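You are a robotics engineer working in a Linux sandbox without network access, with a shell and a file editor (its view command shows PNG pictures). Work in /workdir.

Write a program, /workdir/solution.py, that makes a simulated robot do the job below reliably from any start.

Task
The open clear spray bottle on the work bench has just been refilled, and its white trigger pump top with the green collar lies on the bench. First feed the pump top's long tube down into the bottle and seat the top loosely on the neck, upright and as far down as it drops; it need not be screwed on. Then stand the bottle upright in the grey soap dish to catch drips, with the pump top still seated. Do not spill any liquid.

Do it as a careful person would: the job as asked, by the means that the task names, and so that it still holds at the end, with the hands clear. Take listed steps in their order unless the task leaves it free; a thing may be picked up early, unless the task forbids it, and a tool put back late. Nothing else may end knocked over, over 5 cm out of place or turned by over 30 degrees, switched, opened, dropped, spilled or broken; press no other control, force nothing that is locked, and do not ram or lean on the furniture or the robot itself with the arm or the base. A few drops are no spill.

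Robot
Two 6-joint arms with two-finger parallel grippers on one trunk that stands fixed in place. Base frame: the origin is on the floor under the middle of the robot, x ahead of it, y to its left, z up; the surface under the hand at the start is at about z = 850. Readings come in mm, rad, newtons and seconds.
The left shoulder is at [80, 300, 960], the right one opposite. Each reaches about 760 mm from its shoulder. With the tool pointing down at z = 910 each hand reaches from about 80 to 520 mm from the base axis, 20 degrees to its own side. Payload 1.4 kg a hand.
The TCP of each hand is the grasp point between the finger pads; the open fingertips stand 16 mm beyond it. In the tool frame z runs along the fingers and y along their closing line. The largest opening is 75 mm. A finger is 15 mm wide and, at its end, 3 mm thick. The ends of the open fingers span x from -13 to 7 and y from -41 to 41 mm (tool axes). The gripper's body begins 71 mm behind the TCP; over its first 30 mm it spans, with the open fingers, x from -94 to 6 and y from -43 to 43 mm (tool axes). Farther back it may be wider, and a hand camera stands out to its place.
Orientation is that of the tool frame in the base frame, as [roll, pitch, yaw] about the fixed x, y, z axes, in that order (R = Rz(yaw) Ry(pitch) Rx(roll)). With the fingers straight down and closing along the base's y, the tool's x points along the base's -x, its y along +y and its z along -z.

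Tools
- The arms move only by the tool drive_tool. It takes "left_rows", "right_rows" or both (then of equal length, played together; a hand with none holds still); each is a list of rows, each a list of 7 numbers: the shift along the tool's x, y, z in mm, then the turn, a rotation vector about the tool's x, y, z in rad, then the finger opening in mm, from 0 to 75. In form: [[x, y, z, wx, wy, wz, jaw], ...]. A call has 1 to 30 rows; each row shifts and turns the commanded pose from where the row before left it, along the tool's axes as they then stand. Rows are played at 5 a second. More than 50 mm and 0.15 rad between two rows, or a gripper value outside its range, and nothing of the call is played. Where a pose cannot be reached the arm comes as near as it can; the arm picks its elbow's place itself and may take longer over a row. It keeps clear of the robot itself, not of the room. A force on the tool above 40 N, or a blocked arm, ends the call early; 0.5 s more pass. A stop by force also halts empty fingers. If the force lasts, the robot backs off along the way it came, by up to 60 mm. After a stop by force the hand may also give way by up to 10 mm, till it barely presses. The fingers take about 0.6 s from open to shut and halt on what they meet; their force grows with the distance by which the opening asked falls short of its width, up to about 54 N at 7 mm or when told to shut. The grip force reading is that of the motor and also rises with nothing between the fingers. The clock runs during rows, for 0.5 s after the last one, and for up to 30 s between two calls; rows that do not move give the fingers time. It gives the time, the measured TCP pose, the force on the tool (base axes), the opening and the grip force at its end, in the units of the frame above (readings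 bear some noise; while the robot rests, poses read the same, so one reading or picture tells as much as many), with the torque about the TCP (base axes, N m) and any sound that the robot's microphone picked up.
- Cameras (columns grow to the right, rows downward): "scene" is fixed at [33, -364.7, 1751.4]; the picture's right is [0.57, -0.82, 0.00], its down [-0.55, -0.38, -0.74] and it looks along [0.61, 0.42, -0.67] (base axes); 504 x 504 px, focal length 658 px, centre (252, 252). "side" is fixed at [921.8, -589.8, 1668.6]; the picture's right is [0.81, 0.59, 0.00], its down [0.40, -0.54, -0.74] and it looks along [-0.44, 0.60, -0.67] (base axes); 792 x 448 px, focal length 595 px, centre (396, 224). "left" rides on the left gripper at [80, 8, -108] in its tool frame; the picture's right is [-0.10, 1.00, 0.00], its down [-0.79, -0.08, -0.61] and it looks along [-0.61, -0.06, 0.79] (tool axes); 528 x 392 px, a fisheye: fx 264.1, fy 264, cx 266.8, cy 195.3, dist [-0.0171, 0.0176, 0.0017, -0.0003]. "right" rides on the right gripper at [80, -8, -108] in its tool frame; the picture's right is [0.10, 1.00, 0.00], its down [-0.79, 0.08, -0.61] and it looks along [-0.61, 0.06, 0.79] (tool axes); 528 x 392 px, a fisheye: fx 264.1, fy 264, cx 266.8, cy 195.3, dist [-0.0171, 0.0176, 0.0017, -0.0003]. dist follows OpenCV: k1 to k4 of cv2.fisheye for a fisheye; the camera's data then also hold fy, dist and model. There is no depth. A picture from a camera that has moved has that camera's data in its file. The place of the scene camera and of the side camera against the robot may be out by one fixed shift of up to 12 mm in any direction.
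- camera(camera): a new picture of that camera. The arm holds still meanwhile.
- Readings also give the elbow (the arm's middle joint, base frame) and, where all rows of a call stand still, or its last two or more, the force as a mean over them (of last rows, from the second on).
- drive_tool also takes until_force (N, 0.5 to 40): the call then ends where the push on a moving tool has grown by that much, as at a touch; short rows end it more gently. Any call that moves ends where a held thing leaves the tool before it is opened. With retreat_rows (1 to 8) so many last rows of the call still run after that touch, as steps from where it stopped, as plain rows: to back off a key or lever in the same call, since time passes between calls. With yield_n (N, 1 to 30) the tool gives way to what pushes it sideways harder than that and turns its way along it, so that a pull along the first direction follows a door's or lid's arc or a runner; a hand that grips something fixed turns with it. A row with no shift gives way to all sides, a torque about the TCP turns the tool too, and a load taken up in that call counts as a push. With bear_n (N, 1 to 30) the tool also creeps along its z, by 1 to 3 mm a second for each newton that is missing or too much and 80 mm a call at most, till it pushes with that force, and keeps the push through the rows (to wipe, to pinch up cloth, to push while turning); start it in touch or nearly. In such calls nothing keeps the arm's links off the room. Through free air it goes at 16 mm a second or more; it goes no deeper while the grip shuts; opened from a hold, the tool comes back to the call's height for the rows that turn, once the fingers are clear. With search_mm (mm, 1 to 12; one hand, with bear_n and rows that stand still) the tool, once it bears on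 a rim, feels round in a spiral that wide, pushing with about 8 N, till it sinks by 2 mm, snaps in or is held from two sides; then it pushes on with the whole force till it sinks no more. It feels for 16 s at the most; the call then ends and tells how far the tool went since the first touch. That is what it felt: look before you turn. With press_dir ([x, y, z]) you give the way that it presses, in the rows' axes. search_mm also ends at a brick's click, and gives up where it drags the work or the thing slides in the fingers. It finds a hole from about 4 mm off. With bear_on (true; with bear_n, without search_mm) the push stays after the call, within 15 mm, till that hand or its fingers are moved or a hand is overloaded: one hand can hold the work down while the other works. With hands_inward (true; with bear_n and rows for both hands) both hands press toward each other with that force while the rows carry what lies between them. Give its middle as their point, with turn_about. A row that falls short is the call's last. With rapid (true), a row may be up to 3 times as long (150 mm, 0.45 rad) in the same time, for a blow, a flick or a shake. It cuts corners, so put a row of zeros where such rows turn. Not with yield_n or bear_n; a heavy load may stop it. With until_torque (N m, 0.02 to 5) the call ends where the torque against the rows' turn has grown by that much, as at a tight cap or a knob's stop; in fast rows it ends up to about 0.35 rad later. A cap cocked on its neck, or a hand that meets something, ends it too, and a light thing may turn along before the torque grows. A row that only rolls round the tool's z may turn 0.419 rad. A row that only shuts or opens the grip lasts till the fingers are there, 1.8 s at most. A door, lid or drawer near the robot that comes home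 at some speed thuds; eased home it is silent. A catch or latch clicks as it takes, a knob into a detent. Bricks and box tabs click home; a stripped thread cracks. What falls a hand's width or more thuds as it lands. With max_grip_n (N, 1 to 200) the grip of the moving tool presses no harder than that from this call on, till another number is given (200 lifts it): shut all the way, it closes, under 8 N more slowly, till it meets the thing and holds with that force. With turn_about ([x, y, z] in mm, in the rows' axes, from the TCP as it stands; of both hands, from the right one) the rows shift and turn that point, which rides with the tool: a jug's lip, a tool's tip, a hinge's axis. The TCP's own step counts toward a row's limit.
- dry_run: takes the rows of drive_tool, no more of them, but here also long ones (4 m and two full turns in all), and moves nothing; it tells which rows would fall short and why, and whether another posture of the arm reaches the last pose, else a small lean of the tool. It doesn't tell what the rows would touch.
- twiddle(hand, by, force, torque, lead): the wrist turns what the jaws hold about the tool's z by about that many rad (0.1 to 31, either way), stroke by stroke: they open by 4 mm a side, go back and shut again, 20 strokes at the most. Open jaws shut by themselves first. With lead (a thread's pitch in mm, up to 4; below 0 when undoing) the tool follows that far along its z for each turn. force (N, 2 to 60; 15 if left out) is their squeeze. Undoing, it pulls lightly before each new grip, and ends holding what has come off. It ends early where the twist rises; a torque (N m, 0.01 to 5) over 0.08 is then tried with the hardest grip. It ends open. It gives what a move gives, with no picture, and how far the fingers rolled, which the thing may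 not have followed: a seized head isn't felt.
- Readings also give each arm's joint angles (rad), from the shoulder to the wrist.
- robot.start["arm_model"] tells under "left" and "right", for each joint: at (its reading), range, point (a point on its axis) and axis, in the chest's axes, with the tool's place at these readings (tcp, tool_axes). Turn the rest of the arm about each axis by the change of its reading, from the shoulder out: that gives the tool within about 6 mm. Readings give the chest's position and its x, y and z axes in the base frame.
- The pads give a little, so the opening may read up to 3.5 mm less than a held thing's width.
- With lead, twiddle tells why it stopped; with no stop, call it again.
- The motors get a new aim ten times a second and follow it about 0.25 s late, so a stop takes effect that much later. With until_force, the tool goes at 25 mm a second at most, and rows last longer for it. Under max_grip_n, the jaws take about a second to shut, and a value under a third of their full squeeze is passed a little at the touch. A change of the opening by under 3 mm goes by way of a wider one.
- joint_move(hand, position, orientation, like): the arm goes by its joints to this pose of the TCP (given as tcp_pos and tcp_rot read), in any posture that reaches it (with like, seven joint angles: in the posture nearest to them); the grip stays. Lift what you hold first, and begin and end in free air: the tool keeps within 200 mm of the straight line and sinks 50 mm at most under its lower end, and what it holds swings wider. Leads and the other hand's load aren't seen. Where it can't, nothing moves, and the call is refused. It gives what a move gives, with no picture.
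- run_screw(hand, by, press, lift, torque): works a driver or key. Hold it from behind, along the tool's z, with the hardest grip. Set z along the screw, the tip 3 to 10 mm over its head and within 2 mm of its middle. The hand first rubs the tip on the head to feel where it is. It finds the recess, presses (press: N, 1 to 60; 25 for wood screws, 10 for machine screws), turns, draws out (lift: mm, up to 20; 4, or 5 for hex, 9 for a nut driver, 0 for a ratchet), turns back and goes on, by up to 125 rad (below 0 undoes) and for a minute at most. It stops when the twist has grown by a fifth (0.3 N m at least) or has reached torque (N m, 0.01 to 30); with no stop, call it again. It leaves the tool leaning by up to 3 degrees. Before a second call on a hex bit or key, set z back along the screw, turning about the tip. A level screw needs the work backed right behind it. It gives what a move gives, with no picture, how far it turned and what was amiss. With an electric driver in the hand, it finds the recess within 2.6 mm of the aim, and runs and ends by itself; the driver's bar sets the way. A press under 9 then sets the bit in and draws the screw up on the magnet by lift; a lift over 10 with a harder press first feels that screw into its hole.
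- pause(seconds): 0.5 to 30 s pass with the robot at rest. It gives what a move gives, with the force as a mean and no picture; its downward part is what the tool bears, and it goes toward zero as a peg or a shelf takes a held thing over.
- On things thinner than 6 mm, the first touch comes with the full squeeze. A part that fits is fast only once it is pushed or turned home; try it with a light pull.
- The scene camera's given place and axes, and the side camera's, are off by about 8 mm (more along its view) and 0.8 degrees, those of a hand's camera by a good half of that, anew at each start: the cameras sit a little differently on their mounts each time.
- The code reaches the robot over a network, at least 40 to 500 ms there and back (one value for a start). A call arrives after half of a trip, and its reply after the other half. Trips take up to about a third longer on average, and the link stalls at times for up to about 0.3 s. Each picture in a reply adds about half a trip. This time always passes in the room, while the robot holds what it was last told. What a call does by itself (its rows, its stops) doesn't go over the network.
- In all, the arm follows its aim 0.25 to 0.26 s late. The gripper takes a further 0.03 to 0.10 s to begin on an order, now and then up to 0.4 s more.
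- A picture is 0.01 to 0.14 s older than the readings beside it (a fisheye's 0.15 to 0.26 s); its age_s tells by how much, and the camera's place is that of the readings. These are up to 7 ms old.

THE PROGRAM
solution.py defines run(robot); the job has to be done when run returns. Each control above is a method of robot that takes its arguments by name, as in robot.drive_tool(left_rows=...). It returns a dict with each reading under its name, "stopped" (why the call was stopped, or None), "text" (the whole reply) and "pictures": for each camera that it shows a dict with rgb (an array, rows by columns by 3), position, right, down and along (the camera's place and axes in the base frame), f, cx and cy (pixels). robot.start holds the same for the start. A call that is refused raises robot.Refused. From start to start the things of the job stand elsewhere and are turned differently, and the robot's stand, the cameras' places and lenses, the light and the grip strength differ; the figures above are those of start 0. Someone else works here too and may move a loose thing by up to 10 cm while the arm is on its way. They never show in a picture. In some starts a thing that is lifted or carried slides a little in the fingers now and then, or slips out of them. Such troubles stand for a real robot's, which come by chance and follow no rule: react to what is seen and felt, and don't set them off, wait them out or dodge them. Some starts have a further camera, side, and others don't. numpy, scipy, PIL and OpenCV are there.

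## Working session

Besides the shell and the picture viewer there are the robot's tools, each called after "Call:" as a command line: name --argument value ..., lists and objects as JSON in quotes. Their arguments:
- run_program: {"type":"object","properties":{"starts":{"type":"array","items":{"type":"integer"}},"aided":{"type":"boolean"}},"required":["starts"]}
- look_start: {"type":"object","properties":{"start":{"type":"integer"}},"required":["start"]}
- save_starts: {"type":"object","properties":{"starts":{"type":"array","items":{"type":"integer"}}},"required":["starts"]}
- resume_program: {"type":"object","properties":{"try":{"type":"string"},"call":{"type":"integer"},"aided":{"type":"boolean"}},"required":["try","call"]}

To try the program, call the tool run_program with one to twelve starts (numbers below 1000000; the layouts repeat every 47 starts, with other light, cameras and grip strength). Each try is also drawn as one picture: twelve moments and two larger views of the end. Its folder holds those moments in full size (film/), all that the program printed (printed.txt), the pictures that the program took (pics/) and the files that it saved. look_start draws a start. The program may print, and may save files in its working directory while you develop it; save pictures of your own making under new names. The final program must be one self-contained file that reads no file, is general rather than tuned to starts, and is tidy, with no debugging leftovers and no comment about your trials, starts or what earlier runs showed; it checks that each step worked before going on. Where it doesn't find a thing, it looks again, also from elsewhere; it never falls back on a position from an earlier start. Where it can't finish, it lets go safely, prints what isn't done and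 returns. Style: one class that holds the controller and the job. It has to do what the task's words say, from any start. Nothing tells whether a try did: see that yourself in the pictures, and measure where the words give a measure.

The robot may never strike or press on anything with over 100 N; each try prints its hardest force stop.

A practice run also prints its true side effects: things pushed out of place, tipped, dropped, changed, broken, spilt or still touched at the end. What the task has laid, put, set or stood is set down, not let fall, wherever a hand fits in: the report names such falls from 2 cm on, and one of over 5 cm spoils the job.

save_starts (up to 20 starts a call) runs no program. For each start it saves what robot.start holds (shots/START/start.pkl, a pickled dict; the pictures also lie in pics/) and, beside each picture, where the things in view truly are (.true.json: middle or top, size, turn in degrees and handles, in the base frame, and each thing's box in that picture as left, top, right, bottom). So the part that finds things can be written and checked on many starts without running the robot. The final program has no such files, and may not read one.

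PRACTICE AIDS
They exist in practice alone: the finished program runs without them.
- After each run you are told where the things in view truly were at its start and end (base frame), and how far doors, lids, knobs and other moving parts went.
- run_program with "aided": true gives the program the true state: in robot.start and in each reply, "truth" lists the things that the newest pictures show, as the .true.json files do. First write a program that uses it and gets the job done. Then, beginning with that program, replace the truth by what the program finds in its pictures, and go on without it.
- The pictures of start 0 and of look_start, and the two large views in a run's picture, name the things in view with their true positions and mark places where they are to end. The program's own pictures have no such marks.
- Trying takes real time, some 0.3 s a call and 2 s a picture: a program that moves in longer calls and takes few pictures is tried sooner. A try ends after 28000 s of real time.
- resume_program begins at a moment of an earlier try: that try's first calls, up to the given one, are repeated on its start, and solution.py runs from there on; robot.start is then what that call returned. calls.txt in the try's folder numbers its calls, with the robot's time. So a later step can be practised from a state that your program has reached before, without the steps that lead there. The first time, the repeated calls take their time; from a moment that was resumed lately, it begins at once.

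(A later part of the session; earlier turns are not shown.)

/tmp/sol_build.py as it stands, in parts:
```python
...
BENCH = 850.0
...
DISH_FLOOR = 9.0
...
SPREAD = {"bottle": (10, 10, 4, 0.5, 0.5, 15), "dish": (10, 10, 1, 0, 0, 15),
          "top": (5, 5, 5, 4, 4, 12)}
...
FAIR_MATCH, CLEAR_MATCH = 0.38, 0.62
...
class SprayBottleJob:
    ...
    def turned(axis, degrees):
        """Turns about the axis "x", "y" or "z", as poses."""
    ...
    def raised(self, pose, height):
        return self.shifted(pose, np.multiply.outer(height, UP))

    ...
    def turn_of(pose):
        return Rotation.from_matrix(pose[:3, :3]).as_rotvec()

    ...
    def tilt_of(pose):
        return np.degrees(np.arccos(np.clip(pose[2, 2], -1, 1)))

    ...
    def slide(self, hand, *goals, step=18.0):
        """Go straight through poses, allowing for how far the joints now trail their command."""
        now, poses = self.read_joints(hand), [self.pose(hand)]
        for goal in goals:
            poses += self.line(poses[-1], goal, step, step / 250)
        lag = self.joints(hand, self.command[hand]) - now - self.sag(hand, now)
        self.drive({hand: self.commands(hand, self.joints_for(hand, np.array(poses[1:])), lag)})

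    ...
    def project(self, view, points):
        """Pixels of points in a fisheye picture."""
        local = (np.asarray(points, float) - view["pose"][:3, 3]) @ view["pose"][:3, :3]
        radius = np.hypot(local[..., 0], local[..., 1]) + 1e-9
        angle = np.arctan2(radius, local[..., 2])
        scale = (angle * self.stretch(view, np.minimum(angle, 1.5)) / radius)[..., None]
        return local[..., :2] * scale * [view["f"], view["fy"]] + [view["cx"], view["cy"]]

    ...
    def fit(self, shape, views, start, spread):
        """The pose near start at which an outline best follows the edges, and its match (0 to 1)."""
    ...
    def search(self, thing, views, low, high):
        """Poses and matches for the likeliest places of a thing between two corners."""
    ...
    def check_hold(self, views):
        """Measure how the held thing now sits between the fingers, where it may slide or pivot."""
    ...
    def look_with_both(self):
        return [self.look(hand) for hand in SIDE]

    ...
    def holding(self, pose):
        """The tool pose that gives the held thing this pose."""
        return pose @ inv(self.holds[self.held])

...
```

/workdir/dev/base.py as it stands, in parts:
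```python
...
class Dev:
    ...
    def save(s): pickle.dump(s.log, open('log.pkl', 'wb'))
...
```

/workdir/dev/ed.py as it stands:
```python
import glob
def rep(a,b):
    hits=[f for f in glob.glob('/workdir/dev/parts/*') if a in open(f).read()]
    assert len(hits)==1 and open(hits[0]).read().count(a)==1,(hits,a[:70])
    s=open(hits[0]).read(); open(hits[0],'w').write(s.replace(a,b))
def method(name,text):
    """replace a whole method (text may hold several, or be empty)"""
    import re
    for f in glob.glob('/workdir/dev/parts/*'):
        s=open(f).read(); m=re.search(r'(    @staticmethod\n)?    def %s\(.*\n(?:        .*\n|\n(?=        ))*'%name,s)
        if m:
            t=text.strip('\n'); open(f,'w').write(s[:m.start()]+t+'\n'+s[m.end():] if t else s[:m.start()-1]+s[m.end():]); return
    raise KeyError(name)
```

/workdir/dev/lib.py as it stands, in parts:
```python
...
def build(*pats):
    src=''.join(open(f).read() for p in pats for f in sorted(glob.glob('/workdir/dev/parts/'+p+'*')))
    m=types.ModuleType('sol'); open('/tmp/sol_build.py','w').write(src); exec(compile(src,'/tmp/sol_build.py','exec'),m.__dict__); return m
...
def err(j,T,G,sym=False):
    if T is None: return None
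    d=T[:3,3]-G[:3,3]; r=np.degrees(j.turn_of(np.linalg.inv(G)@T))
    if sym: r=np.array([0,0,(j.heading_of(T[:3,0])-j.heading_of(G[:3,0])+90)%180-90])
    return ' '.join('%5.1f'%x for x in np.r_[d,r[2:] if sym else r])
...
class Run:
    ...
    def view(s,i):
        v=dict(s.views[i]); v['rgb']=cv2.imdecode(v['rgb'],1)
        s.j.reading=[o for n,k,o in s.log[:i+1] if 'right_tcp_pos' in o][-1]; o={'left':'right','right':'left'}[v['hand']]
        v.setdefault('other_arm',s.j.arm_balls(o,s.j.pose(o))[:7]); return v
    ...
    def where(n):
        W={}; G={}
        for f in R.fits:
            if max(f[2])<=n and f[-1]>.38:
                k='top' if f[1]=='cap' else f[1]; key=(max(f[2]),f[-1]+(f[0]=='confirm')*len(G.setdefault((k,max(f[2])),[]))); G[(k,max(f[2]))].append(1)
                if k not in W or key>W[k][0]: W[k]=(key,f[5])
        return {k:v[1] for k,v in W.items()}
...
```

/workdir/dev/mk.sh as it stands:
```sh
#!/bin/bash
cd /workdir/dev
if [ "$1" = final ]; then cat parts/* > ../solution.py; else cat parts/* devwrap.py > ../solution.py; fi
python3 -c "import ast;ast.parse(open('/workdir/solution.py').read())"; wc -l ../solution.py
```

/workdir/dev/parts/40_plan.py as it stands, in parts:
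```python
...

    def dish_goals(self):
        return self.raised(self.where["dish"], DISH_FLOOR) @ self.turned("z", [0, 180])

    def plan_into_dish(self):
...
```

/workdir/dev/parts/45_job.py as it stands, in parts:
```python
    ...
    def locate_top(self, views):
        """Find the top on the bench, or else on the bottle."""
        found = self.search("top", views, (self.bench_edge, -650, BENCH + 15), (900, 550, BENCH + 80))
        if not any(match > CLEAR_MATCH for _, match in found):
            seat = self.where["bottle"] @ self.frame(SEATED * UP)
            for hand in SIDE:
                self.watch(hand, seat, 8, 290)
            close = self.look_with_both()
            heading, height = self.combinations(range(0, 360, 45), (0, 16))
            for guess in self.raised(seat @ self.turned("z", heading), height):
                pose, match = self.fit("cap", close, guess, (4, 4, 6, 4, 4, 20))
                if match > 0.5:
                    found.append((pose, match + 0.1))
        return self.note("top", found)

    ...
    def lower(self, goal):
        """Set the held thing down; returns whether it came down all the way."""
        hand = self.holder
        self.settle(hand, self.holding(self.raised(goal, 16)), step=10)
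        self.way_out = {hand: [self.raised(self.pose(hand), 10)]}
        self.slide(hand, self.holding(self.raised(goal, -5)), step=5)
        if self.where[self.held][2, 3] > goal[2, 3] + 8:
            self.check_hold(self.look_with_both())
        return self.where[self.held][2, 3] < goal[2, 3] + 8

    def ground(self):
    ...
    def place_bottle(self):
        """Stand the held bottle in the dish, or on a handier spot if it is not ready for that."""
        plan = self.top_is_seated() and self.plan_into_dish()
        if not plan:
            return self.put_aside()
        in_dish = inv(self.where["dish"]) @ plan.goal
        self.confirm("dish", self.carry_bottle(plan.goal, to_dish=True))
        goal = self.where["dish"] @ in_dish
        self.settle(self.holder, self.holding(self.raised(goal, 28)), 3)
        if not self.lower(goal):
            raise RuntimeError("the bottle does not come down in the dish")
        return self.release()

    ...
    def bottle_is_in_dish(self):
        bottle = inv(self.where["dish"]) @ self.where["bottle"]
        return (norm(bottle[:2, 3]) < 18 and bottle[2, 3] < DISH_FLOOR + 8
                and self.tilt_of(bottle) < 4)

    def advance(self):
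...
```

View /tmp/a.png

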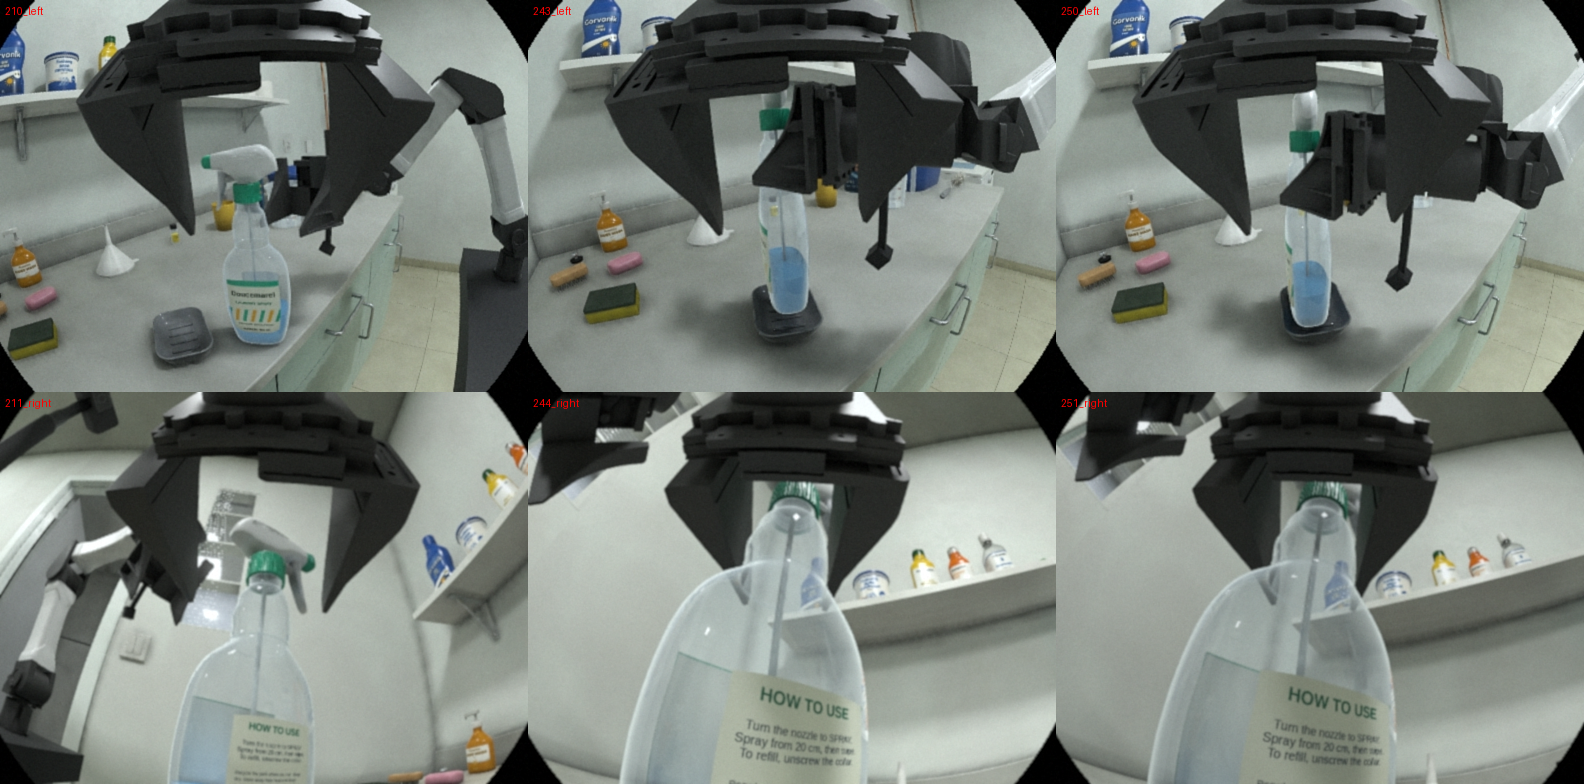

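```bash
cd /workdir/dev && cp ../solution.py old/solution_044.py && ./mk.sh
```

```text
1602 ../solution.py
```

Call:
run_program --starts '[6497,6160]' --aided true

```text
start 6497: the program ran to its end; ended at 351 s after 249 calls; force stops 0; side effects: none; picture: runs/045_start6497/film.png
truly, at the start (base frame, mm): spray head middle [496.0, -155.0, 883.0], turned -91.0 degrees; spray bottle middle [749.0, -145.0, 969.0], turned -168.0 degrees; soap dish middle [567.0, 117.0, 862.0], turned 152.0 degrees; spray nozzle middle [495.0, -282.0, 859.0], turned to 90.0 degrees (shut 0.0, open 90.0); trigger middle [495.0, -248.0, 868.0], turned to -0.0 degrees (shut 0.0, open 19.0); left bench drawer middle [621.0, 307.0, 712.0], slid to 0.0 (shut 0.0, open 340.0); scouring sponge middle [750.0, 350.0, 865.0]; middle bench drawer middle [621.0, -220.0, 712.0], slid to 0.0 (shut 0.0, open 340.0)
truly, at the end (base frame, mm): spray head middle [570.0, 124.0, 1013.0], turned -31.0 degrees; spray bottle middle [569.0, 124.0, 978.0], turned 147.0 degrees; soap dish middle [567.0, 117.0, 862.0], turned 152.0 degrees; utility room light switch middle [163.0, 583.0, 1203.0], turned to 7.0 degrees (shut -7.0, open 7.0); bathroom light switch middle [136.0, 583.0, 1203.0], turned to 7.0 degrees (shut -7.0, open 7.0); trigger middle [598.0, 107.0, 1102.0], turned to -0.0 degrees (shut 0.0, open 19.0); spray nozzle middle [611.0, 99.0, 1134.0], turned to 90.0 degrees (shut 0.0, open 90.0)
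truly, parts that move: spray nozzle turns from 0 (shut) to 90 (open) degrees: 90 at the start, 90 to 90 on the way, 90 at the end; trigger turns from 0 (shut) to 19 (open) degrees: -0 at the start, -0 to -0 on the way, -0 at the end; left bench drawer slides from 0 (shut) to 340 (open) mm: 0 at the start, 0 to 0 on the way, 0 at the end; middle bench drawer slides from 0 (shut) to 340 (open) mm: 0 at the start, 0 to 0 on the way, 0 at the end; utility room light switch turns from -7 (shut) to 7 (open) degrees: 7 at the start, 7 to 7 on the way, 7 at the end; bathroom light switch turns from -7 (shut) to 7 (open) degrees: 7 at the start, 7 to 7 on the way, 7 at the end
Done: the bottle stands in the dish with its top seated.

start 6160: the program ran to its end; ended at 731 s after 554 calls; force stops 0; side effects: none; picture: runs/045_start6160/film.png
truly, at the start (base frame, mm): spray head middle [487.0, -55.0, 883.0], turned -91.0 degrees; spray bottle middle [625.0, -91.0, 969.0], turned -170.0 degrees; soap dish middle [633.0, 68.0, 862.0], turned -22.0 degrees; spray nozzle middle [486.0, -182.0, 859.0], turned to 90.0 degrees (shut 0.0, open 90.0); trigger middle [486.0, -148.0, 868.0], turned to -0.0 degrees (shut 0.0, open 19.0); left bench drawer middle [621.0, 407.0, 712.0], slid to 0.0 (shut 0.0, open 340.0); middle bench drawer middle [621.0, -120.0, 712.0], slid to 0.0 (shut 0.0, open 340.0); measuring jug middle [728.0, -370.0, 922.0], turned -120.0 degrees; scouring sponge middle [750.0, 450.0, 865.0]; bottle brush middle [613.0, -700.0, 882.0], turned -88.0 degrees; right bench drawer middle [621.0, -647.0, 712.0], slid to 0.0 (shut 0.0, open 340.0)
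truly, at the end (base frame, mm): spray head middle [637.0, 68.0, 1013.0], turned -23.0 degrees; spray bottle middle [637.0, 68.0, 978.0], turned 162.0 degrees; soap dish middle [633.0, 68.0, 862.0], turned -22.0 degrees; utility room light switch middle [163.0, 683.0, 1203.0], turned to 7.0 degrees (shut -7.0, open 7.0); bathroom light switch middle [136.0, 683.0, 1203.0], turned to 7.0 degrees (shut -7.0, open 7.0)
truly, parts that move: spray nozzle turns from 0 (shut) to 90 (open) degrees: 90 at the start, 90 to 90 on the way, 90 at the end; trigger turns from 0 (shut) to 19 (open) degrees: -0 at the start, -0 to -0 on the way, -0 at the end; left bench drawer slides from 0 (shut) to 340 (open) mm: 0 at the start, 0 to 0 on the way, 0 at the end; middle bench drawer slides from 0 (shut) to 340 (open) mm: 0 at the start, 0 to 0 on the way, 0 at the end; right bench drawer slides from 0 (shut) to 340 (open) mm: 0 at the start, 0 to 0 on the way, 0 at the end; utility room light switch turns from -7 (shut) to 7 (open) degrees: 7 at the start, 7 to 7 on the way, 7 at the end; bathroom light switch turns from -7 (shut) to 7 (open) degrees: 7 at the start, 7 to 7 on the way, 7 at the end
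advance: the top is not seen where it was
advance: the top is not seen where it was
advance: the bottle is not seen where it was
advance: the bottle does not come down in the dish
advance: the bottle does not come down in the dish
advance: the bottle does not come down in the dish
Done: the bottle stands in the dish with its top seated.
```

```bash
cd /workdir/runs; tail -32 045_start6497/dbg.txt | cut -c1-220; echo; grep -n "calibrate" 045_start6497/dbg.txt 045_start6160/dbg.txt | cut -c1-250; awk '/pick bottle/{c++} c>=1' 045_start6160/dbg.txt | tail -150 | head -75 | cut -c1-220
```

```text
175 seat_collar 221.1 TRUE bottle [476.  25. 850.] tilt 0 top-b [ -0.3   1.4 233.3] tilt 0
178 release TRUE bottle [476.  24. 850.] tilt 0 top-b [  0.4   0.7 233.1] tilt 0
178 advance False t=248.3
189 locate bottle True [477.1  25.7 852.2] err 1.1 1.7 2.2 / 1 q 0.77
189 locate dish True [564.3 117.5 847.7] err -2.7 0.5 -2.3 / -1 q 0.78
193 locate_top True [ 476.    25.4 1083.6] err -0.4 0.7 0.5 / 0 1 -2 depth 223.5 q 0.12 0.15 0.15 0.17 0.15 0.15 0.72 0.68 0.63 0.60 0.61 0.61 0.61 0.71
193 map_clutter (np.float64(400.0), 153)
197 confirm bottle err 0.6 0.3 2.2 / 1 moved 1.9 q 0.70 0.70
201 confirm bottle err 0.7 0.5 2.3 / 1 moved 1.0 q 0.69 0.68
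204 confirm bottle err 0.8 0.9 2.5 / 1 moved 1.2 q 0.61 0.61
205 pick bottle right gap 42.9 [169.1  -0.6  -4.5] [ -0.   -0.5 -53.2] err 1.8 0.9 2.5 / 0
208 settle [-0.6 -0.1 -5.8] 0.7
208 lift 15.0 err 1.9 0.4 3.3 / 0
210 check_hold [170.1  -1.2  -3.4] [ -0.9  -0.4 -52.3] err 2.8 0.3 2.3 / 1  q 0.57 0.57 0.55 0.49
210 confirm dish err -1.6 1.3 -2.2 / -1 moved 1.9 q 0.79 0.79
215 settle [ 0.   0.3 -4.4] 0.4
215 lift 42.0 err 0.9 1.4 3.4 / 1
217 check_hold [171.7  -0.9  -3.8] [ -1.3   0.7 -52.1] err 0.4 1.2 1.8 / 1  q 0.56 0.57 0.53 0.26
217 confirm dish err -1.3 0.8 -2.2 / -0 moved 0.9 q 0.79 0.80
223 lift 42.0 err 1.8 3.0 3.4 / 2
225 check_hold [170.8  -2.3  -5.7] [ -1.4   0.6 -49.8] err 0.6 1.0 4.2 / 4  q 0.64
226 carry_bottle err 0.8 1.5 4.6 / 4 TRUE bottle [563. 116. 888.] tilt 1 in dish [ 3.1  2.8 38. ] -5
226 confirm dish err -1.0 0.6 -2.2 / -1 moved 0.7 q 0.76 0.76
227 settle [-0.1  0.5  4.1] 0.6
229 lower 6.8 TRUE bottle [565. 120. 858.] tilt 3 in dish [ 3.2 -1.7  8. ] -5
232 release TRUE bottle [569. 124. 859.] tilt 0 in dish [ 1.5 -7.1  9. ] -5
232 advance False t=323.1
243 locate bottle True [571.1 124.4 860.6] err 2.1 0.4 1.6 / 2 q 0.79
243 locate dish True [565.8 117.  847. ] err -1.2 -0.0 -3.0 / -1 q 0.77
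247 locate_top True [ 568.8  123.  1091.8] err -1.1 -0.8 -1.2 / -0 1 -2 depth 223.7 q 0.74 0.74 0.59 0.61 0.62 0.60 0.63 0.69 0.74 0.73 0.60 0.61 0.63 0.61
247 map_clutter (np.float64(400.0), 165)
247 advance True t=344.3

045_start6497/dbg.txt:1:31 calibrate (np.int64(1799), {'left': array([ 0.2,  0.6,  0.1,  1.3, -1.5,  3.9]), 'right': array([-0.1, -0.1,  0. , -2.2,  0.8,  0.1])})
045_start6160/dbg.txt:1:31 calibrate (np.int64(1990), {'left': array([ 0.2,  0.2,  0.1, -2.6, -1.5,  0.8]), 'right': array([-0.2, -0. , -0.1,  1.7,  1.2,  0.8])})
265 pick bottle left gap 41.2 [169.3   0.  -37.5] [ 2.7  9.8 29.9] err 2.0 0.8 1.2 / 1
271 settle [-0.3 -0.5 -8.9] 0.8
271 lift 15.0 err 0.7 0.6 4.0 / 1
273 check_hold [166.3  -0.8 -39.5] [ 2.4 10.9 28.7] err -1.9 0.6 6.5 / 0  q 0.42 0.42 0.39 0.33
273 confirm dish err -1.1 0.7 -4.3 / -1 moved 1.0 q 0.87 0.86
277 lift 42.0 err 1.7 1.0 4.5 / -1
279 check_hold [164.7  -1.9 -38.9] [ 1.6  9.9 27.2] err 1.4 -0.1 6.2 / -2  q 0.46 0.45 0.44 0.29
283 lift 42.0 err 1.9 2.3 5.0 / -2
285 check_hold [162.3  -1.7 -38.3] [ 1.6 10.2 26.4] err 2.1 2.3 7.5 / -3  q 0.52 0.54 0.43 0.32
286 carry_bottle err 1.8 1.2 6.3 / -2 TRUE bottle [630.  67. 885.] tilt 1 top-b [ -0.8  -0.8 232.9] tilt 1 in dish [-2.4 -2.1 35. ] -178
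286 confirm dish err -0.8 0.5 -4.3 / -1 moved 0.4 q 0.77 0.77
292 check_hold [163.   -3.1 -40.1] [ 1.3 10.9 27.4] err 5.9 0.1 6.7 / -1  q 0.51 0.51 0.43 0.33
292 lower 10.0 TRUE bottle [630.  65. 858.] tilt 2 top-b [ -4.3  -0.7 235.4] tilt 2 in dish [-1.7 -3.9  8. ] -179
292 advance!FAILED FAILED t=403.6
294 check_hold [163.5  -3.6 -40.3] [ 1.  10.7 27.2] err 5.5 -0.1 6.1 / -2  q 0.52 0.54 0.47 0.31
298 lift 42.0 err -1.1 1.8 6.1 / -2
300 check_hold [163.9  -3.5 -39.5] [ 1.2 10.8 27. ] err -0.5 1.2 5.8 / -2  q 0.48 0.49 0.49 0.30
304 lift 15.0 err 1.4 -1.4 7.1 / -2
306 check_hold [163.   -2.7 -40.8] [ 2.  11.4 27.6] err 0.5 -0.0 7.8 / -1  q 0.49 0.49 0.48 0.28
309 lift 15.0 err -0.7 -1.6 8.3 / -2
311 check_hold [164.   -1.9 -41.6] [ 2.3 11.4 28.4] err -1.1 -0.6 8.2 / -1  q 0.45 0.47 0.42 0.34
312 carry_bottle err 1.8 -0.2 7.7 / -1 TRUE bottle [624. -92. 859.] tilt 1 top-b [ -1.1  -2.4 234.5] tilt 1
313 lower 5.9 TRUE bottle [624. -92. 849.] tilt 1 top-b [ -2.6  -1.7 234.9] tilt 1
316 release TRUE bottle [626. -91. 850.] tilt 0 top-b [  0.7  -0.1 233. ] tilt 0
316 recover False
327 locate bottle True [629.9 -89.5 850.4] err 3.9 1.5 0.4 / 1 q 0.77
327 locate dish True [632.6  68.5 845.3] err -0.4 0.5 -4.7 / -0 q 0.89
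331 locate_top True [ 626.6  -90.6 1083.2] err -0.1 0.5 0.2 / -2 2 -0 depth 221.9 q 0.67 0.60 0.60 0.61 0.60 0.63 0.62 0.61 0.68 0.60 0.60 0.60 0.60 0.63
331 map_clutter (np.float64(400.0), 336)
335 confirm bottle err 4.9 0.8 0.9 / -0 moved 3.3 q 0.65 0.64
339 confirm bottle err 4.3 0.8 0.5 / 1 moved 1.5 q 0.51 0.50
342 confirm bottle err 3.9 0.8 1.1 / 2 moved 4.7 q 0.54 0.51
344 pick bottle left gap 41.2 [168.5   1.6 -37.3] [ 3.1  9.8 29.9] err 3.9 0.8 1.1 / 2
348 settle [-0.8 -0.4 -8.4] 0.8
348 lift 15.0 err 1.3 -0.1 3.5 / 2
350 check_hold [168.5   2.1 -40.9] [ 4.2 11.  31.1] err -1.9 1.4 2.9 / 3  q 0.45 0.44 0.43 0.33
354 lift 42.0 err 2.3 0.2 1.0 / 3
356 check_hold [163.8  -1.4 -39.5] [ 1.9 10.5 27.7] err 1.0 -3.1 5.9 / -1  q 0.44 0.44 0.38 0.27
360 lift 42.0 err 2.0 2.4 4.7 / 0
362 check_hold [165.2  -3.5 -38.5] [ 1.1 10.2 26.7] err 1.2 0.2 3.6 / -1  q 0.54 0.54 0.47 0.34
363 carry_bottle err 0.4 0.7 4.1 / -2 TRUE bottle [631.  69. 881.] tilt 2 top-b [  1.1  -3.2 234.8] tilt 2 in dish [-2.2  0.2 31. ] -179
363 confirm dish err 0.2 0.3 -4.7 / -2 moved 1.4 q 0.75 0.73
365 settle [ 0.3 -1.5 -3.1] 0.3
370 check_hold [165.4  -4.6 -37.3] [ 0.7 10.2 26.4] err 5.6 -1.4 4.4 / -2  q 0.54 0.51 0.51 0.33
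370 lower 8.1 TRUE bottle [631.  67. 858.] tilt 2 top-b [ -3.2  -1.5 235.4] tilt 2 in dish [-1.5 -1.7  8. ] 179
370 advance!FAILED FAILED t=497.1
372 check_hold [166.2  -4.7 -37. ] [ 0.7 10.  26.7] err 5.8 -1.7 3.6 / -1  q 0.53 0.47 0.47 0.29
376 lift 42.0 err -0.2 0.1 3.6 / -1
378 check_hold [164.8  -4.1 -36.5] [ 0.8 10.1 26.7] err 0.4 0.2 5.1 / -1  q 0.53 0.49 0.39 0.24
382 lift 15.0 err 2.4 -1.8 5.4 / -1
384 check_hold [164.2  -3.6 -37.3] [ 1.  10.6 25.4] err 1.8 -0.9 5.9 / -3  q 0.56 0.51 0.50 0.28
387 lift 15.0 err 2.1 -1.7 8.9 / 1
389 check_hold [166.1  -3.5 -40.2] [ 1.3 11.6 26.2] err -0.3 -1.0 6.5 / 2  q 0.42 0.44 0.43 0.32
390 carry_bottle err 3.2 -1.9 6.6 / 2 TRUE bottle [627. -90. 858.] tilt 2 top-b [ -2.2  -3.1 234.6] tilt 2
390 settle [-0.1 -0.5 -2.5] 0.4
391 lower 4.9 TRUE bottle [627. -89. 849.] tilt 3 top-b [ -4.1  -3.1 235.5] tilt 3
394 release TRUE bottle [632. -86. 850.] tilt 0 top-b [  0.8  -0.3 233. ] tilt 0
394 recover True
405 locate bottle True [636.  -84.8 850.6] err 4.0 1.2 0.6 / 1 q 0.76
405 locate dish True [633.3  68.5 845. ] err 0.3 0.5 -5.0 / -1 q 0.90
409 locate_top True [ 632.4  -86.4 1083.7] err -0.4 -0.0 0.8 / -2 2 0 depth 221.5 q 0.70 0.62 0.61 0.60 0.59 0.61 0.65 0.70 0.71 0.62 0.62 0.60 0.59 0.64
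409 map_clutter (np.float64(400.0), 330)
413 confirm bottle err 5.4 0.0 1.3 / 1 moved 5.4 q 0.68 0.67
416 confirm bottle err 5.5 0.7 1.8 / 1 moved 3.2 q 0.55 0.54
419 confirm bottle err 3.9 0.7 1.9 / 0 moved 4.3 q 0.55 0.53
423 settle [ 0.3  0.4 -4. ] 0.5
424 pick bottle left gap 43.2 [165.2   0.  -34. ] [ 2.5  9.4 30.1] err 3.9 0.7 1.9 / 0
430 settle [-0.2  0.6 -8.5] 0.7
430 lift 15.0 err 2.0 1.2 3.3 / 0
432 check_hold [161.2  -0.7 -36. ] [ 1.8 10.3 29.9] err -0.8 1.3 6.9 / 0  q 0.46 0.44 0.37 0.39
436 settle [ 0.6 -0.6 -5.4] 0.3
436 lift 42.0 err 3.4 1.2 10.6 / 4
438 check_hold [165.4  -2.1 -36.8] [ 1.5  9.1 26.6] err 2.7 0.0 6.3 / 0  q 0.50 0.47 0.46 0.42
442 lift 42.0 err 1.0 1.5 4.6 / -0
444 check_hold [163.4  -2.3 -35.7] [ 0.9  8.9 26. ] err 1.3 0.8 6.8 / -1  q 0.55 0.55 0.53 0.30
```

```bash
cd /workdir/runs; grep -H " lower .*in dish" 03[0-9]_*/dbg.txt 04*/dbg.txt | awk '{print $3}' | sort -n | tr '\n' ' '; grep -l "does not come down" 0*/printed.txt
```

```text
-0.2 0.2 0.2 1.1 1.2 1.5 1.6 1.7 1.8 2.0 2.1 2.2 2.4 2.5 2.9 2.9 2.9 2.9 3.1 3.2 3.3 3.3 3.4 3.4 3.5 3.6 3.7 3.7 3.9 4.0 4.0 4.1 4.2 4.3 4.4 4.4 4.4 4.5 4.5 4.5 4.5 4.6 4.6 4.7 4.7 4.7 4.8 5.0 5.0 5.1 5.1 5.2 5.3 5.3 5.8 5.9 6.0 6.3 6.4 6.4 6.8 7.0 7.4 7.6 8.0 8.1 9.2 9.6 10.0 008_start88/printed.txt
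015_start9/printed.txt
024_start32/printed.txt
040_start3056/printed.txt
044_start6497/printed.txt
045_start6160/printed.txt
```

```bash
cd /workdir/runs; cat > /tmp/s.py <<'E'
import glob,re,numpy as np
np.set_printoptions(precision=1,suppress=True,linewidth=200)
A=[];B=[];C=[]
for f in sorted(glob.glob('0[2-4]*/dbg.txt')):
    if int(f[:3])<24: continue
    dz=None; ind=False
    for l in open(f):
        m=re.search(r'(confirm|locate) dish.* err (\S+) (\S+) (\S+) /',l)
        if m: dz=[float(m[i]) for i in (2,3,4)]
        m=re.search(r' lower (\S+) TRUE bottle \[(.*?)\] tilt (\d+).*in dish \[(.*?)\]',l)
        if m and dz:
            z=float(m[2].split()[2]); A.append((float(m[1])+dz[2],z,*dz,int(m[3]),*map(float,m[4].split()[:2])))
            if z>860 or A[-1][0]>7: print(f,l.strip(),dz)
        m=re.search(r' release TRUE bottle \[(.*?)\] tilt (\d+).*in dish \[(.*?)\] (\S+)',l)
        if m: C.append([*map(float,m[3].split()),int(m[2]),(float(m[4])+90)%180-90]); ind=True
        m=re.search(r'locate bottle True \[(.*?)\] err',l)
        if m and ind: B.append(float(m[1].split()[2])); ind=False
A=np.array(A);C=np.array(C);print(len(A)); print(np.percentile(A,[0,2,10,50,90,98,100],axis=0)); print(np.sort(B)); print(np.percentile(C,[0,2,10,50,90,98,100],axis=0))
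E
python /tmp/s.py
```

```text
024_start32/dbg.txt 362 lower 10.3 TRUE bottle [722. 104. 858.] tilt 3 top-b [ -6.3  -1.7 235.4] tilt 3 in dish [-0.6  0.8  8. ] -4 [-1.1, 1.5, -3.2]
034_start1403/dbg.txt 172 lower 6.4 TRUE bottle [624. 112. 861.] tilt 0 top-b [ -0.3  -0.4 232.8] tilt 1 in dish [-1.2 -0.7 11. ] 179 [0.8, -1.3, -1.9]
92
[[ -8.6 857.   -4.6  -3.5  -5.2   0.   -7.4  -7.8]
 [ -4.6 857.   -3.9  -3.   -4.8   1.   -6.   -4.5]
 [ -1.5 858.   -2.8  -0.9  -3.9   1.   -3.7  -3.3]
 [  1.7 859.    0.2   1.1  -2.3   2.   -0.2  -0.1]
 [  4.6 859.    3.5   3.9  -1.4   3.    3.2   2.5]
 [  6.4 860.    8.    5.2  -1.    4.    3.9   3.4]
 [  7.1 861.   21.8   6.9  -0.3   5.    5.4   5. ]]
[852.7 852.7 853.4 853.5 853.5 853.5 853.7 853.7 853.7 853.9 854.  854.3 854.3 854.3 854.6 854.8 854.8 854.8 854.9 855.  855.1 855.3 855.4 855.4 855.4 855.4 855.4 855.5 855.5 855.5 855.6 855.6 855.8
 855.9 856.  856.1 856.1 856.2 856.2 856.4 856.5 856.6 856.6 856.7 856.7 856.7 856.7 856.8 856.8 856.9 856.9 856.9 856.9 857.  857.  857.1 857.1 857.1 857.2 857.2 857.2 857.3 857.3 857.3 857.3 857.4
 857.4 857.4 857.5 857.5 857.6 857.6 857.7 857.8 857.9 858.2 858.2 858.2 858.4 858.4 858.8 858.9 859.  859.2 859.3 859.7 859.9 860.6]
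[[-7.4 -8.6  9.   0.  -8. ]
 [-6.  -7.8  9.   0.  -6.2]
 [-3.4 -5.8  9.   0.  -5. ]
 [-0.1 -1.4  9.   0.   0. ]
 [ 4.5  5.3  9.   0.   4. ]
 [ 6.4  7.6  9.   0.   8.2]
 [ 8.2  8.9  9.   0.   9. ]]
```

```bash
cd /workdir/runs; grep -B3 -A6 "confirm!FAILED" 045_start6160/dbg.txt | cut -c1-200; cd ../dev; cat > /tmp/e.py <<'E'
from ed import *
rep('''    def dish_goals(self):
        return self.raised(self.where["dish"], DISH_FLOOR) @ self.turned("z", [0, 180])
''','''    def dish_floor(self):
        """The pose of the dish's floor; the bench gives its height better than pictures do."""
        dish = self.where["dish"]
        return self.raised(dish, BENCH + DISH_FLOOR - dish[2, 3])

    def dish_goals(self):
        return self.dish_floor() @ self.turned("z", [0, 180])
''')
rep('in_dish = inv(self.where["dish"]) @ plan.goal','in_dish = inv(self.dish_floor()) @ plan.goal')
rep('goal = self.where["dish"] @ in_dish','goal = self.dish_floor() @ in_dish')
rep('''        bottle = inv(self.where["dish"]) @ self.where["bottle"]
        return (norm(bottle[:2, 3]) < 18 and bottle[2, 3] < DISH_FLOOR + 8
                and self.tilt_of(bottle) < 4)
''','''        bottle = inv(self.dish_floor()) @ self.where["bottle"]
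        return norm(bottle[:2, 3]) < 18 and bottle[2, 3] < 6 and self.tilt_of(bottle) < 4
''')
rep('''        self.slide(hand, self.holding(self.raised(goal, -5)), step=5)
        if self.where[self.held][2, 3] > goal[2, 3] + 8:
            self.check_hold(self.look_with_both())
        return self.where[self.held][2, 3] < goal[2, 3] + 8
''','''        self.slide(hand, self.holding(self.raised(goal, -6)), step=5)
        if self.where[self.held][2, 3] > goal[2, 3] + 10:
            self.check_hold(self.look_with_both())
        return self.where[self.held][2, 3] < goal[2, 3] + 10
''')
E
PYTHONPATH=. python /tmp/e.py && ./mk.sh && diff -r parts old/parts_043 | wc -l
```

```text
42 locate_top True [ 486.7 -132.6  896.4] err 0.4 0.5 -1.7 / -1 0 38 depth -1.0 q 0.65 0.36
42 map_clutter (np.float64(400.0), 332)
42 plan_feeding right [32.  20.5 13. ]
46 confirm!FAILED top err 0.4 0.5 -1.7 / -1 0 38 moved 1.5 q 0.71
46 pick!FAILED top right gap 56.0  err 0.4 0.5 -1.7 / -1 0 38
46 advance!FAILED FAILED t=57.5
47 recover False
58 locate bottle True [625.7 -89.1 847.2] err 0.7 1.9 -2.8 / 3 q 0.75
58 locate dish True [630.9  67.8 847.6] err -2.1 -0.2 -2.4 / -1 q 0.90
58 locate_top True [ 486.6 -132.9  896.3] err 0.2 0.2 -1.8 / -1 0 39 depth -1.0 q 0.67 0.34
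58 map_clutter (np.float64(400.0), 347)
58 plan_feeding right [32.  20.4 13. ]
62 confirm!FAILED top err 0.2 0.2 -1.8 / -1 0 39 moved 1.1 q 0.78
62 pick!FAILED top right gap 56.0  err 0.2 0.2 -1.8 / -1 0 39
62 advance!FAILED FAILED t=84.4
63 recover True
74 locate bottle True [626.3 -89.3 846.3] err 1.3 1.7 -3.7 / 2 q 0.75
74 locate dish True [631.8  68.  846.7] err -1.2 0.0 -3.3 / -1 q 0.90
74 locate_top True [ 486.6 -133.   895.9] err 0.3 0.1 -2.1 / -1 0 40 depth -1.0 q 0.65 0.38
--
112 check_hold [ -0.1   0.4 -11.5] [  1.2  -7.9 -12.2] err 3.8 -1.0 -1.2 / -0 0 7 tip [-0.1 -3.7  1.5] q 0.67
118 confirm bottle err 1.5 -2.7 -3.5 / 4 moved 1.6 q 0.39
119 check_hold [ -0.4   0.3 -11.2] [  1.2  -7.5 -12.1] err 4.4 -1.4 -0.8 / 0 1 6 tip [  7.1  -2.4 -26.6] q 0.67
125 confirm!FAILED bottle err 1.5 -2.7 -3.5 / 4 moved 5.1 q 0.38
125 advance!FAILED FAILED t=163.1
128 lift 110 err 4.2 -0.5 -1.0 / 0 1 7
132 lower -7.0 TRUE bottle [625. -91. 850.] tilt 0 top-b [-127.8  -28.4   49.9] tilt 79
135 release TRUE bottle [625. -91. 850.] tilt 0 top-b [-130.7  -28.6   48.1] tilt 79
135 recover True
146 locate bottle True [625.4 -89.4 847.2] err 0.4 1.6 -2.8 / 2 q 0.74
1606 ../solution.py
37
```

```bash
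cd /workdir/dev; sed -n 60,80p lib.py; awk '$1>=74 && $1<=125' ../runs/045_start6160/dbg.txt | cut -c1-200; cat > t60.py <<'E'
from lib import *
S=build('1','2','3','4'); R=Run(S,'045_start6160'); j=R.j
f=[f for f in R.fits if f[1]=='top'][0]; V=[R.view(i) for i in f[2]]
G=[v['true']['top'] for v in V if v['true']['top'] is not None][-1]
print(err(j,f[3],G),'|',err(j,f[5],G),f[6])
for a in (-90,-40,-20,0,20,40,90):
    T,q=j.fit('top',V,G@j.turned('z',a),S.SPREAD['top']); print(a,err(j,T,G),round(q,2))
ims=[]
for v in V:
    u=j.project(v,G[:3,3]).astype(int); im=np.pad(v['rgb'],((60,60),(60,60),(0,0)))[u[1]+10:u[1]+110,u[0]+10:u[0]+110]
    ims.append(cv2.resize(im,(260,260))[::-1,::-1])
from PIL import Image; Image.fromarray(np.hstack(ims)).save('/tmp/a.png')
E
python t60.py; cd ../runs; grep -H "locate_top True.*depth -" 0[34]*/dbg.txt | sed 's/.*start\([0-9]*\).*err \(.*\) depth.* q/\1 \2 q/' | awk '($8>12||$8<-12)' 
```

```text
            u=(np.array([527,391])-s.j.project(v,centre if centre is not None else list(F.values())[-1][5][:3,3]))*z
            im=cv2.getRectSubPix(im,(int(2*half*z),int(2*half*z)),tuple(map(float,u)))
        return label(im,i)
def at(S,run,i,pick=None,thing=None,hand=None):
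    """the job's state at call i of a run"""
    R=Run(S,run); j=R.j
    def where(n):
        W={}; G={}
        for f in R.fits:
            if max(f[2])<=n and f[-1]>.38:
                k='top' if f[1]=='cap' else f[1]; key=(max(f[2]),f[-1]+(f[0]=='confirm')*len(G.setdefault((k,max(f[2])),[]))); G[(k,max(f[2]))].append(1)
                if k not in W or key>W[k][0]: W[k]=(key,f[5])
        return {k:v[1] for k,v in W.items()}
    rd=lambda n:[o for _,_,o in R.log[:n+1] if 'right_tcp_pos' in o][-1]
    if pick:
        W=where(pick); j.reading=rd(pick); j.grip=np.linalg.inv(W[thing])@j.pose(hand); j.taken_from=W[thing]; j.held,j.holder=thing,hand
    j.where=where(i); j.reading=rd(i)
    if pick: j.holds={p:np.linalg.inv(j.pose(hand))@j.where[p] for p in j.cargo(thing)}
    return R,j
74 locate bottle True [626.3 -89.3 846.3] err 1.3 1.7 -3.7 / 2 q 0.75
74 locate dish True [631.8  68.  846.7] err -1.2 0.0 -3.3 / -1 q 0.90
74 locate_top True [ 486.6 -133.   895.9] err 0.3 0.1 -2.1 / -1 0 40 depth -1.0 q 0.65 0.38
74 map_clutter (np.float64(400.0), 328)
74 plan_feeding right [32.  20.4 13. ]
78 confirm top err -0.0 -0.3 -1.0 / -0 1 36 moved 2.8 q 0.74 0.72
81 confirm top err 0.3 -0.2 -0.2 / -0 2 33 moved 1.8 q 0.76 0.76
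84 confirm top err 0.6 0.1 0.2 / -0 2 33 moved 1.2 q 0.71 0.71
85 pick top right gap 32.0 [ -0.   -1.4 -10.2] [-1.2 -8.3 11.2] err -0.1 0.5 -0.8 / -2 1 30
88 lift 110 err 0.3 0.1 -0.3 / -2 1 30
90 check_hold [  1.3  -0.2 -11.9] [  1.9 -11.   -2.7] err 0.7 1.5 1.4 / 0 -1 16  q 0.72
90 plan_feeding right [16.  20.4 13. ]
99 confirm bottle err -1.3 0.6 -3.5 / 4 moved 5.3 q 0.51 0.51
100 check_hold [ -0.6   0.6 -11.5] [  1.2  -7.6 -11.7] err 4.3 -1.8 -0.6 / 0 1 7 tip [-13.3  -7.8  24.1] q 0.67
100 sight_neck [ 2.8 -3.3  0. ] est [-55.5 -14.7 477.3] TRUE bottle [625. -91. 850.] tilt 0 top-b [-58.2 -15.6 474.4] tilt 11
104 settle [-0.2 -1.3  1.1] 0.2
105 confirm bottle err 1.5 -2.7 -3.5 / 4 moved 3.0 q 0.39
106 check_hold [ -0.5   0.6 -11. ] [  1.1  -7.7 -11.7] err 4.7 -1.9 -1.0 / 0 0 7 tip [ 0.4 -5.9 13.7] q 0.68
110 settle [ 0.4 -0.  -3.7] 0.5
111 confirm bottle err 1.5 -2.7 -3.5 / 4 moved 3.3 q 0.42
112 check_hold [ -0.1   0.4 -11.5] [  1.2  -7.9 -12.2] err 3.8 -1.0 -1.2 / -0 0 7 tip [-0.1 -3.7  1.5] q 0.67
118 confirm bottle err 1.5 -2.7 -3.5 / 4 moved 1.6 q 0.39
119 check_hold [ -0.4   0.3 -11.2] [  1.2  -7.5 -12.1] err 4.4 -1.4 -0.8 / 0 1 6 tip [  7.1  -2.4 -26.6] q 0.67
125 confirm!FAILED bottle err 1.5 -2.7 -3.5 / 4 moved 5.1 q 0.38
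125 advance!FAILED FAILED t=163.1
 -8.8   1.7   3.5   2.4  -5.2  36.7 |   0.4   0.5  -1.7  -1.2   0.4  38.2 0.6533503296474615
-90   0.5  -0.2  -2.1   1.4  -0.2 -86.3 0.65
-40   0.7  -0.0  -3.1  -0.1   0.2  -4.3 0.71
-20   0.7  -0.1  -3.1  -0.1   0.2  -4.2 0.71
0   0.6  -0.1  -3.1  -0.1   0.2  -3.7 0.71
20   0.6  -0.1  -3.0  -0.1   0.2  -3.5 0.71
40   1.2   0.3  -2.3  -1.3   0.5  38.2 0.66
90   0.5  -0.2  -1.9  -1.0  -0.4  54.3 0.64
034_start1186/dbg.txt:128 locate_top True [ 593.  -187.2  864.3] ? depth -1.0 q 0.45 0.71
034_start1186/dbg.txt:289 locate_top True [ 598.7 -183.4  865. ] ? depth -1.0 q 0.66 0.66
034_start1186/dbg.txt:381 locate_top True [ 598.9 -183.8  864.9] ? depth -1.0 q 0.66 0.66
1186 -14.4 1.9 3.4 / -6 0 145 q 0.50 0.28 0.10 0.10 0.09 0.11 0.10 0.10 0.10 0.10 0.08 0.09 0.09 0.10
034_start1186/dbg.txt:473 locate_top True [ 599.6 -183.8  864.1] ? depth -1.0 q 0.56 0.63
034_start1186/dbg.txt:574 locate_top True [ 601.6 -182.8  863.4] ? depth -1.0 q 0.63 0.62
034_start1186/dbg.txt:610 locate_top True [ 600.9 -183.1  863.6] ? depth -1.0 q 0.64 0.57
1186 -22.3 1.0 8.2 / -7 1 145 q 0.48 0.43 0.03 0.04 0.04 0.04 0.04 0.03 0.04 0.04 0.01 0.01 0.00 0.00
034_start1186/dbg.txt:710 locate_top True [ 597.8 -184.1  864.9] ? depth -1.0 q 0.66 0.66
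4136 1.3 -0.0 -1.2 / -1 -0 25 q 0.69 0.68
4283 -0.3 -0.4 -2.8 / -1 0 40 q 0.69 0.41
6160 0.4 0.5 -1.7 / -1 0 38 q 0.65 0.36
6160 0.2 0.2 -1.8 / -1 0 39 q 0.67 0.34
6160 0.3 0.1 -2.1 / -1 0 40 q 0.65 0.38
```

View /tmp/a.png

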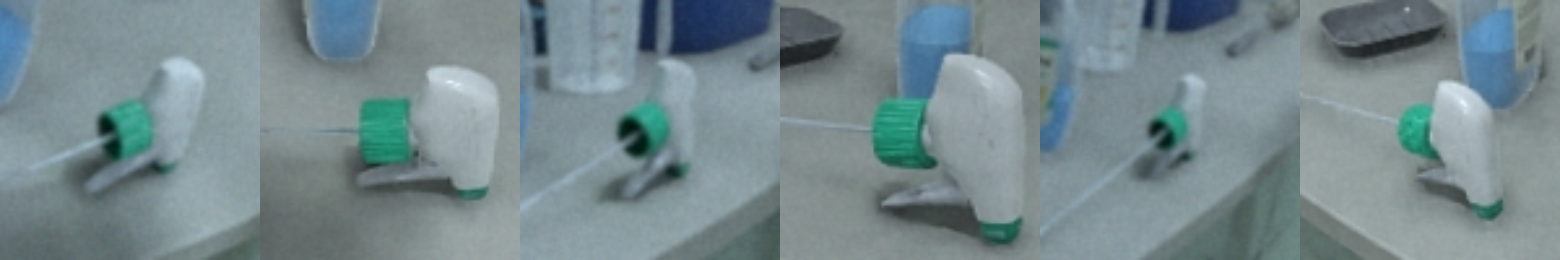

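```bash
cd /workdir/dev; cat > t61.py <<'E'
from lib import *
import sys,time
S=build('1','2','3','4'); out=[]
for d in sorted(glob.glob('/workdir/runs/0[34]*/dev.pkl'))[int(sys.argv[1])::2]:
    name=d.split('/')[-2]
    try: R=Run(S,name); j=R.j
    except Exception as e: continue
    F=[f for f in R.fits if f[1]=='top' and f[0]=='locate_top']
    if not F: continue
    F=[f for f in F if f[2]==F[0][2]]; f=max(F,key=lambda f:f[-1]); V=[R.view(i) for i in f[2]]
    G=[v['true']['top'] for v in V if v['true']['top'] is not None]
    if not G: continue
    G=G[-1]; j.where['bottle']=max([b for b in R.fits if b[1]=='bottle' and b[2]==f[2]],key=lambda f:f[-1])[5]
    g=f[3]; roll=np.degrees(np.arctan2(g[2,1],g[2,0])); snap=(roll+45)%90-45
    r=[]
    for a in (0,-35,35,snap):
        T,q=j.fit('top',V,g@j.turned('z',a),S.SPREAD['top']); r.append((np.degrees(j.turn_of(np.linalg.inv(G)@T))[2],q))
    r=np.array(r); A=r[r[:3,1].argmax(),0]; B=r[[0,3]][r[[0,3],1].argmax(),0]
    out.append((r[0,0],A,B,r[3,0]))
    if abs(np.array(out[-1])).max()>9: print(name,'snap %.0f'%snap,np.round(r,2).tolist(),flush=True)
out=abs(np.array(out)); print(len(out),np.percentile(out,[50,90,97,100],axis=0).round(1))
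E
(OMP_NUM_THREADS=1 python t61.py 0 > /tmp/o0 2>&1 & OMP_NUM_THREADS=1 python t61.py 1 > /tmp/o1 2>&1; wait); cat /tmp/o0 /tmp/o1
```

```text
042_start4136 snap -34 [[26.33, 0.69], [-5.92, 0.73], [40.5, 0.68], [-6.43, 0.73]]
31 [[ 3.1  3.3  3.1  3.2]
 [ 4.6  4.7  4.7  5.1]
 [10.1  6.5  6.6  6.6]
 [26.3  8.3  8.3  7.7]]
042_start4283 snap 42 [[39.65, 0.68], [-5.89, 0.74], [45.14, 0.67], [61.62, 0.65]]
045_start6160 snap -38 [[38.08, 0.66], [-3.26, 0.71], [39.3, 0.66], [-3.33, 0.71]]
31 [[ 2.8  3.   2.8  2.8]
 [ 4.4  4.4  3.9  3.9]
 [38.2  5.2  8.  10.2]
 [39.7  5.9 39.7 61.6]]
```

```bash
cd /workdir/dev; cat > /tmp/e.py <<'E'
from ed import *
rep('''(900, 550, BENCH + 80))
        if not any''','''(900, 550, BENCH + 80))
        found += [self.fit("top", views, pose @ self.turned("z", roll), SPREAD["top"])
                  for pose, match in found if match > FAIR_MATCH for roll in (35, -35)]
        if not any''')
E
PYTHONPATH=. python /tmp/e.py && ./mk.sh && python -c "
print([6580+47*i+k for i,k in enumerate([13,14,16,17,18,19,20,21,22,23,24,27])])"
```

```text
1608 ../solution.py
[6593, 6641, 6690, 6738, 6786, 6834, 6882, 6930, 6978, 7026, 7074, 7124]
```

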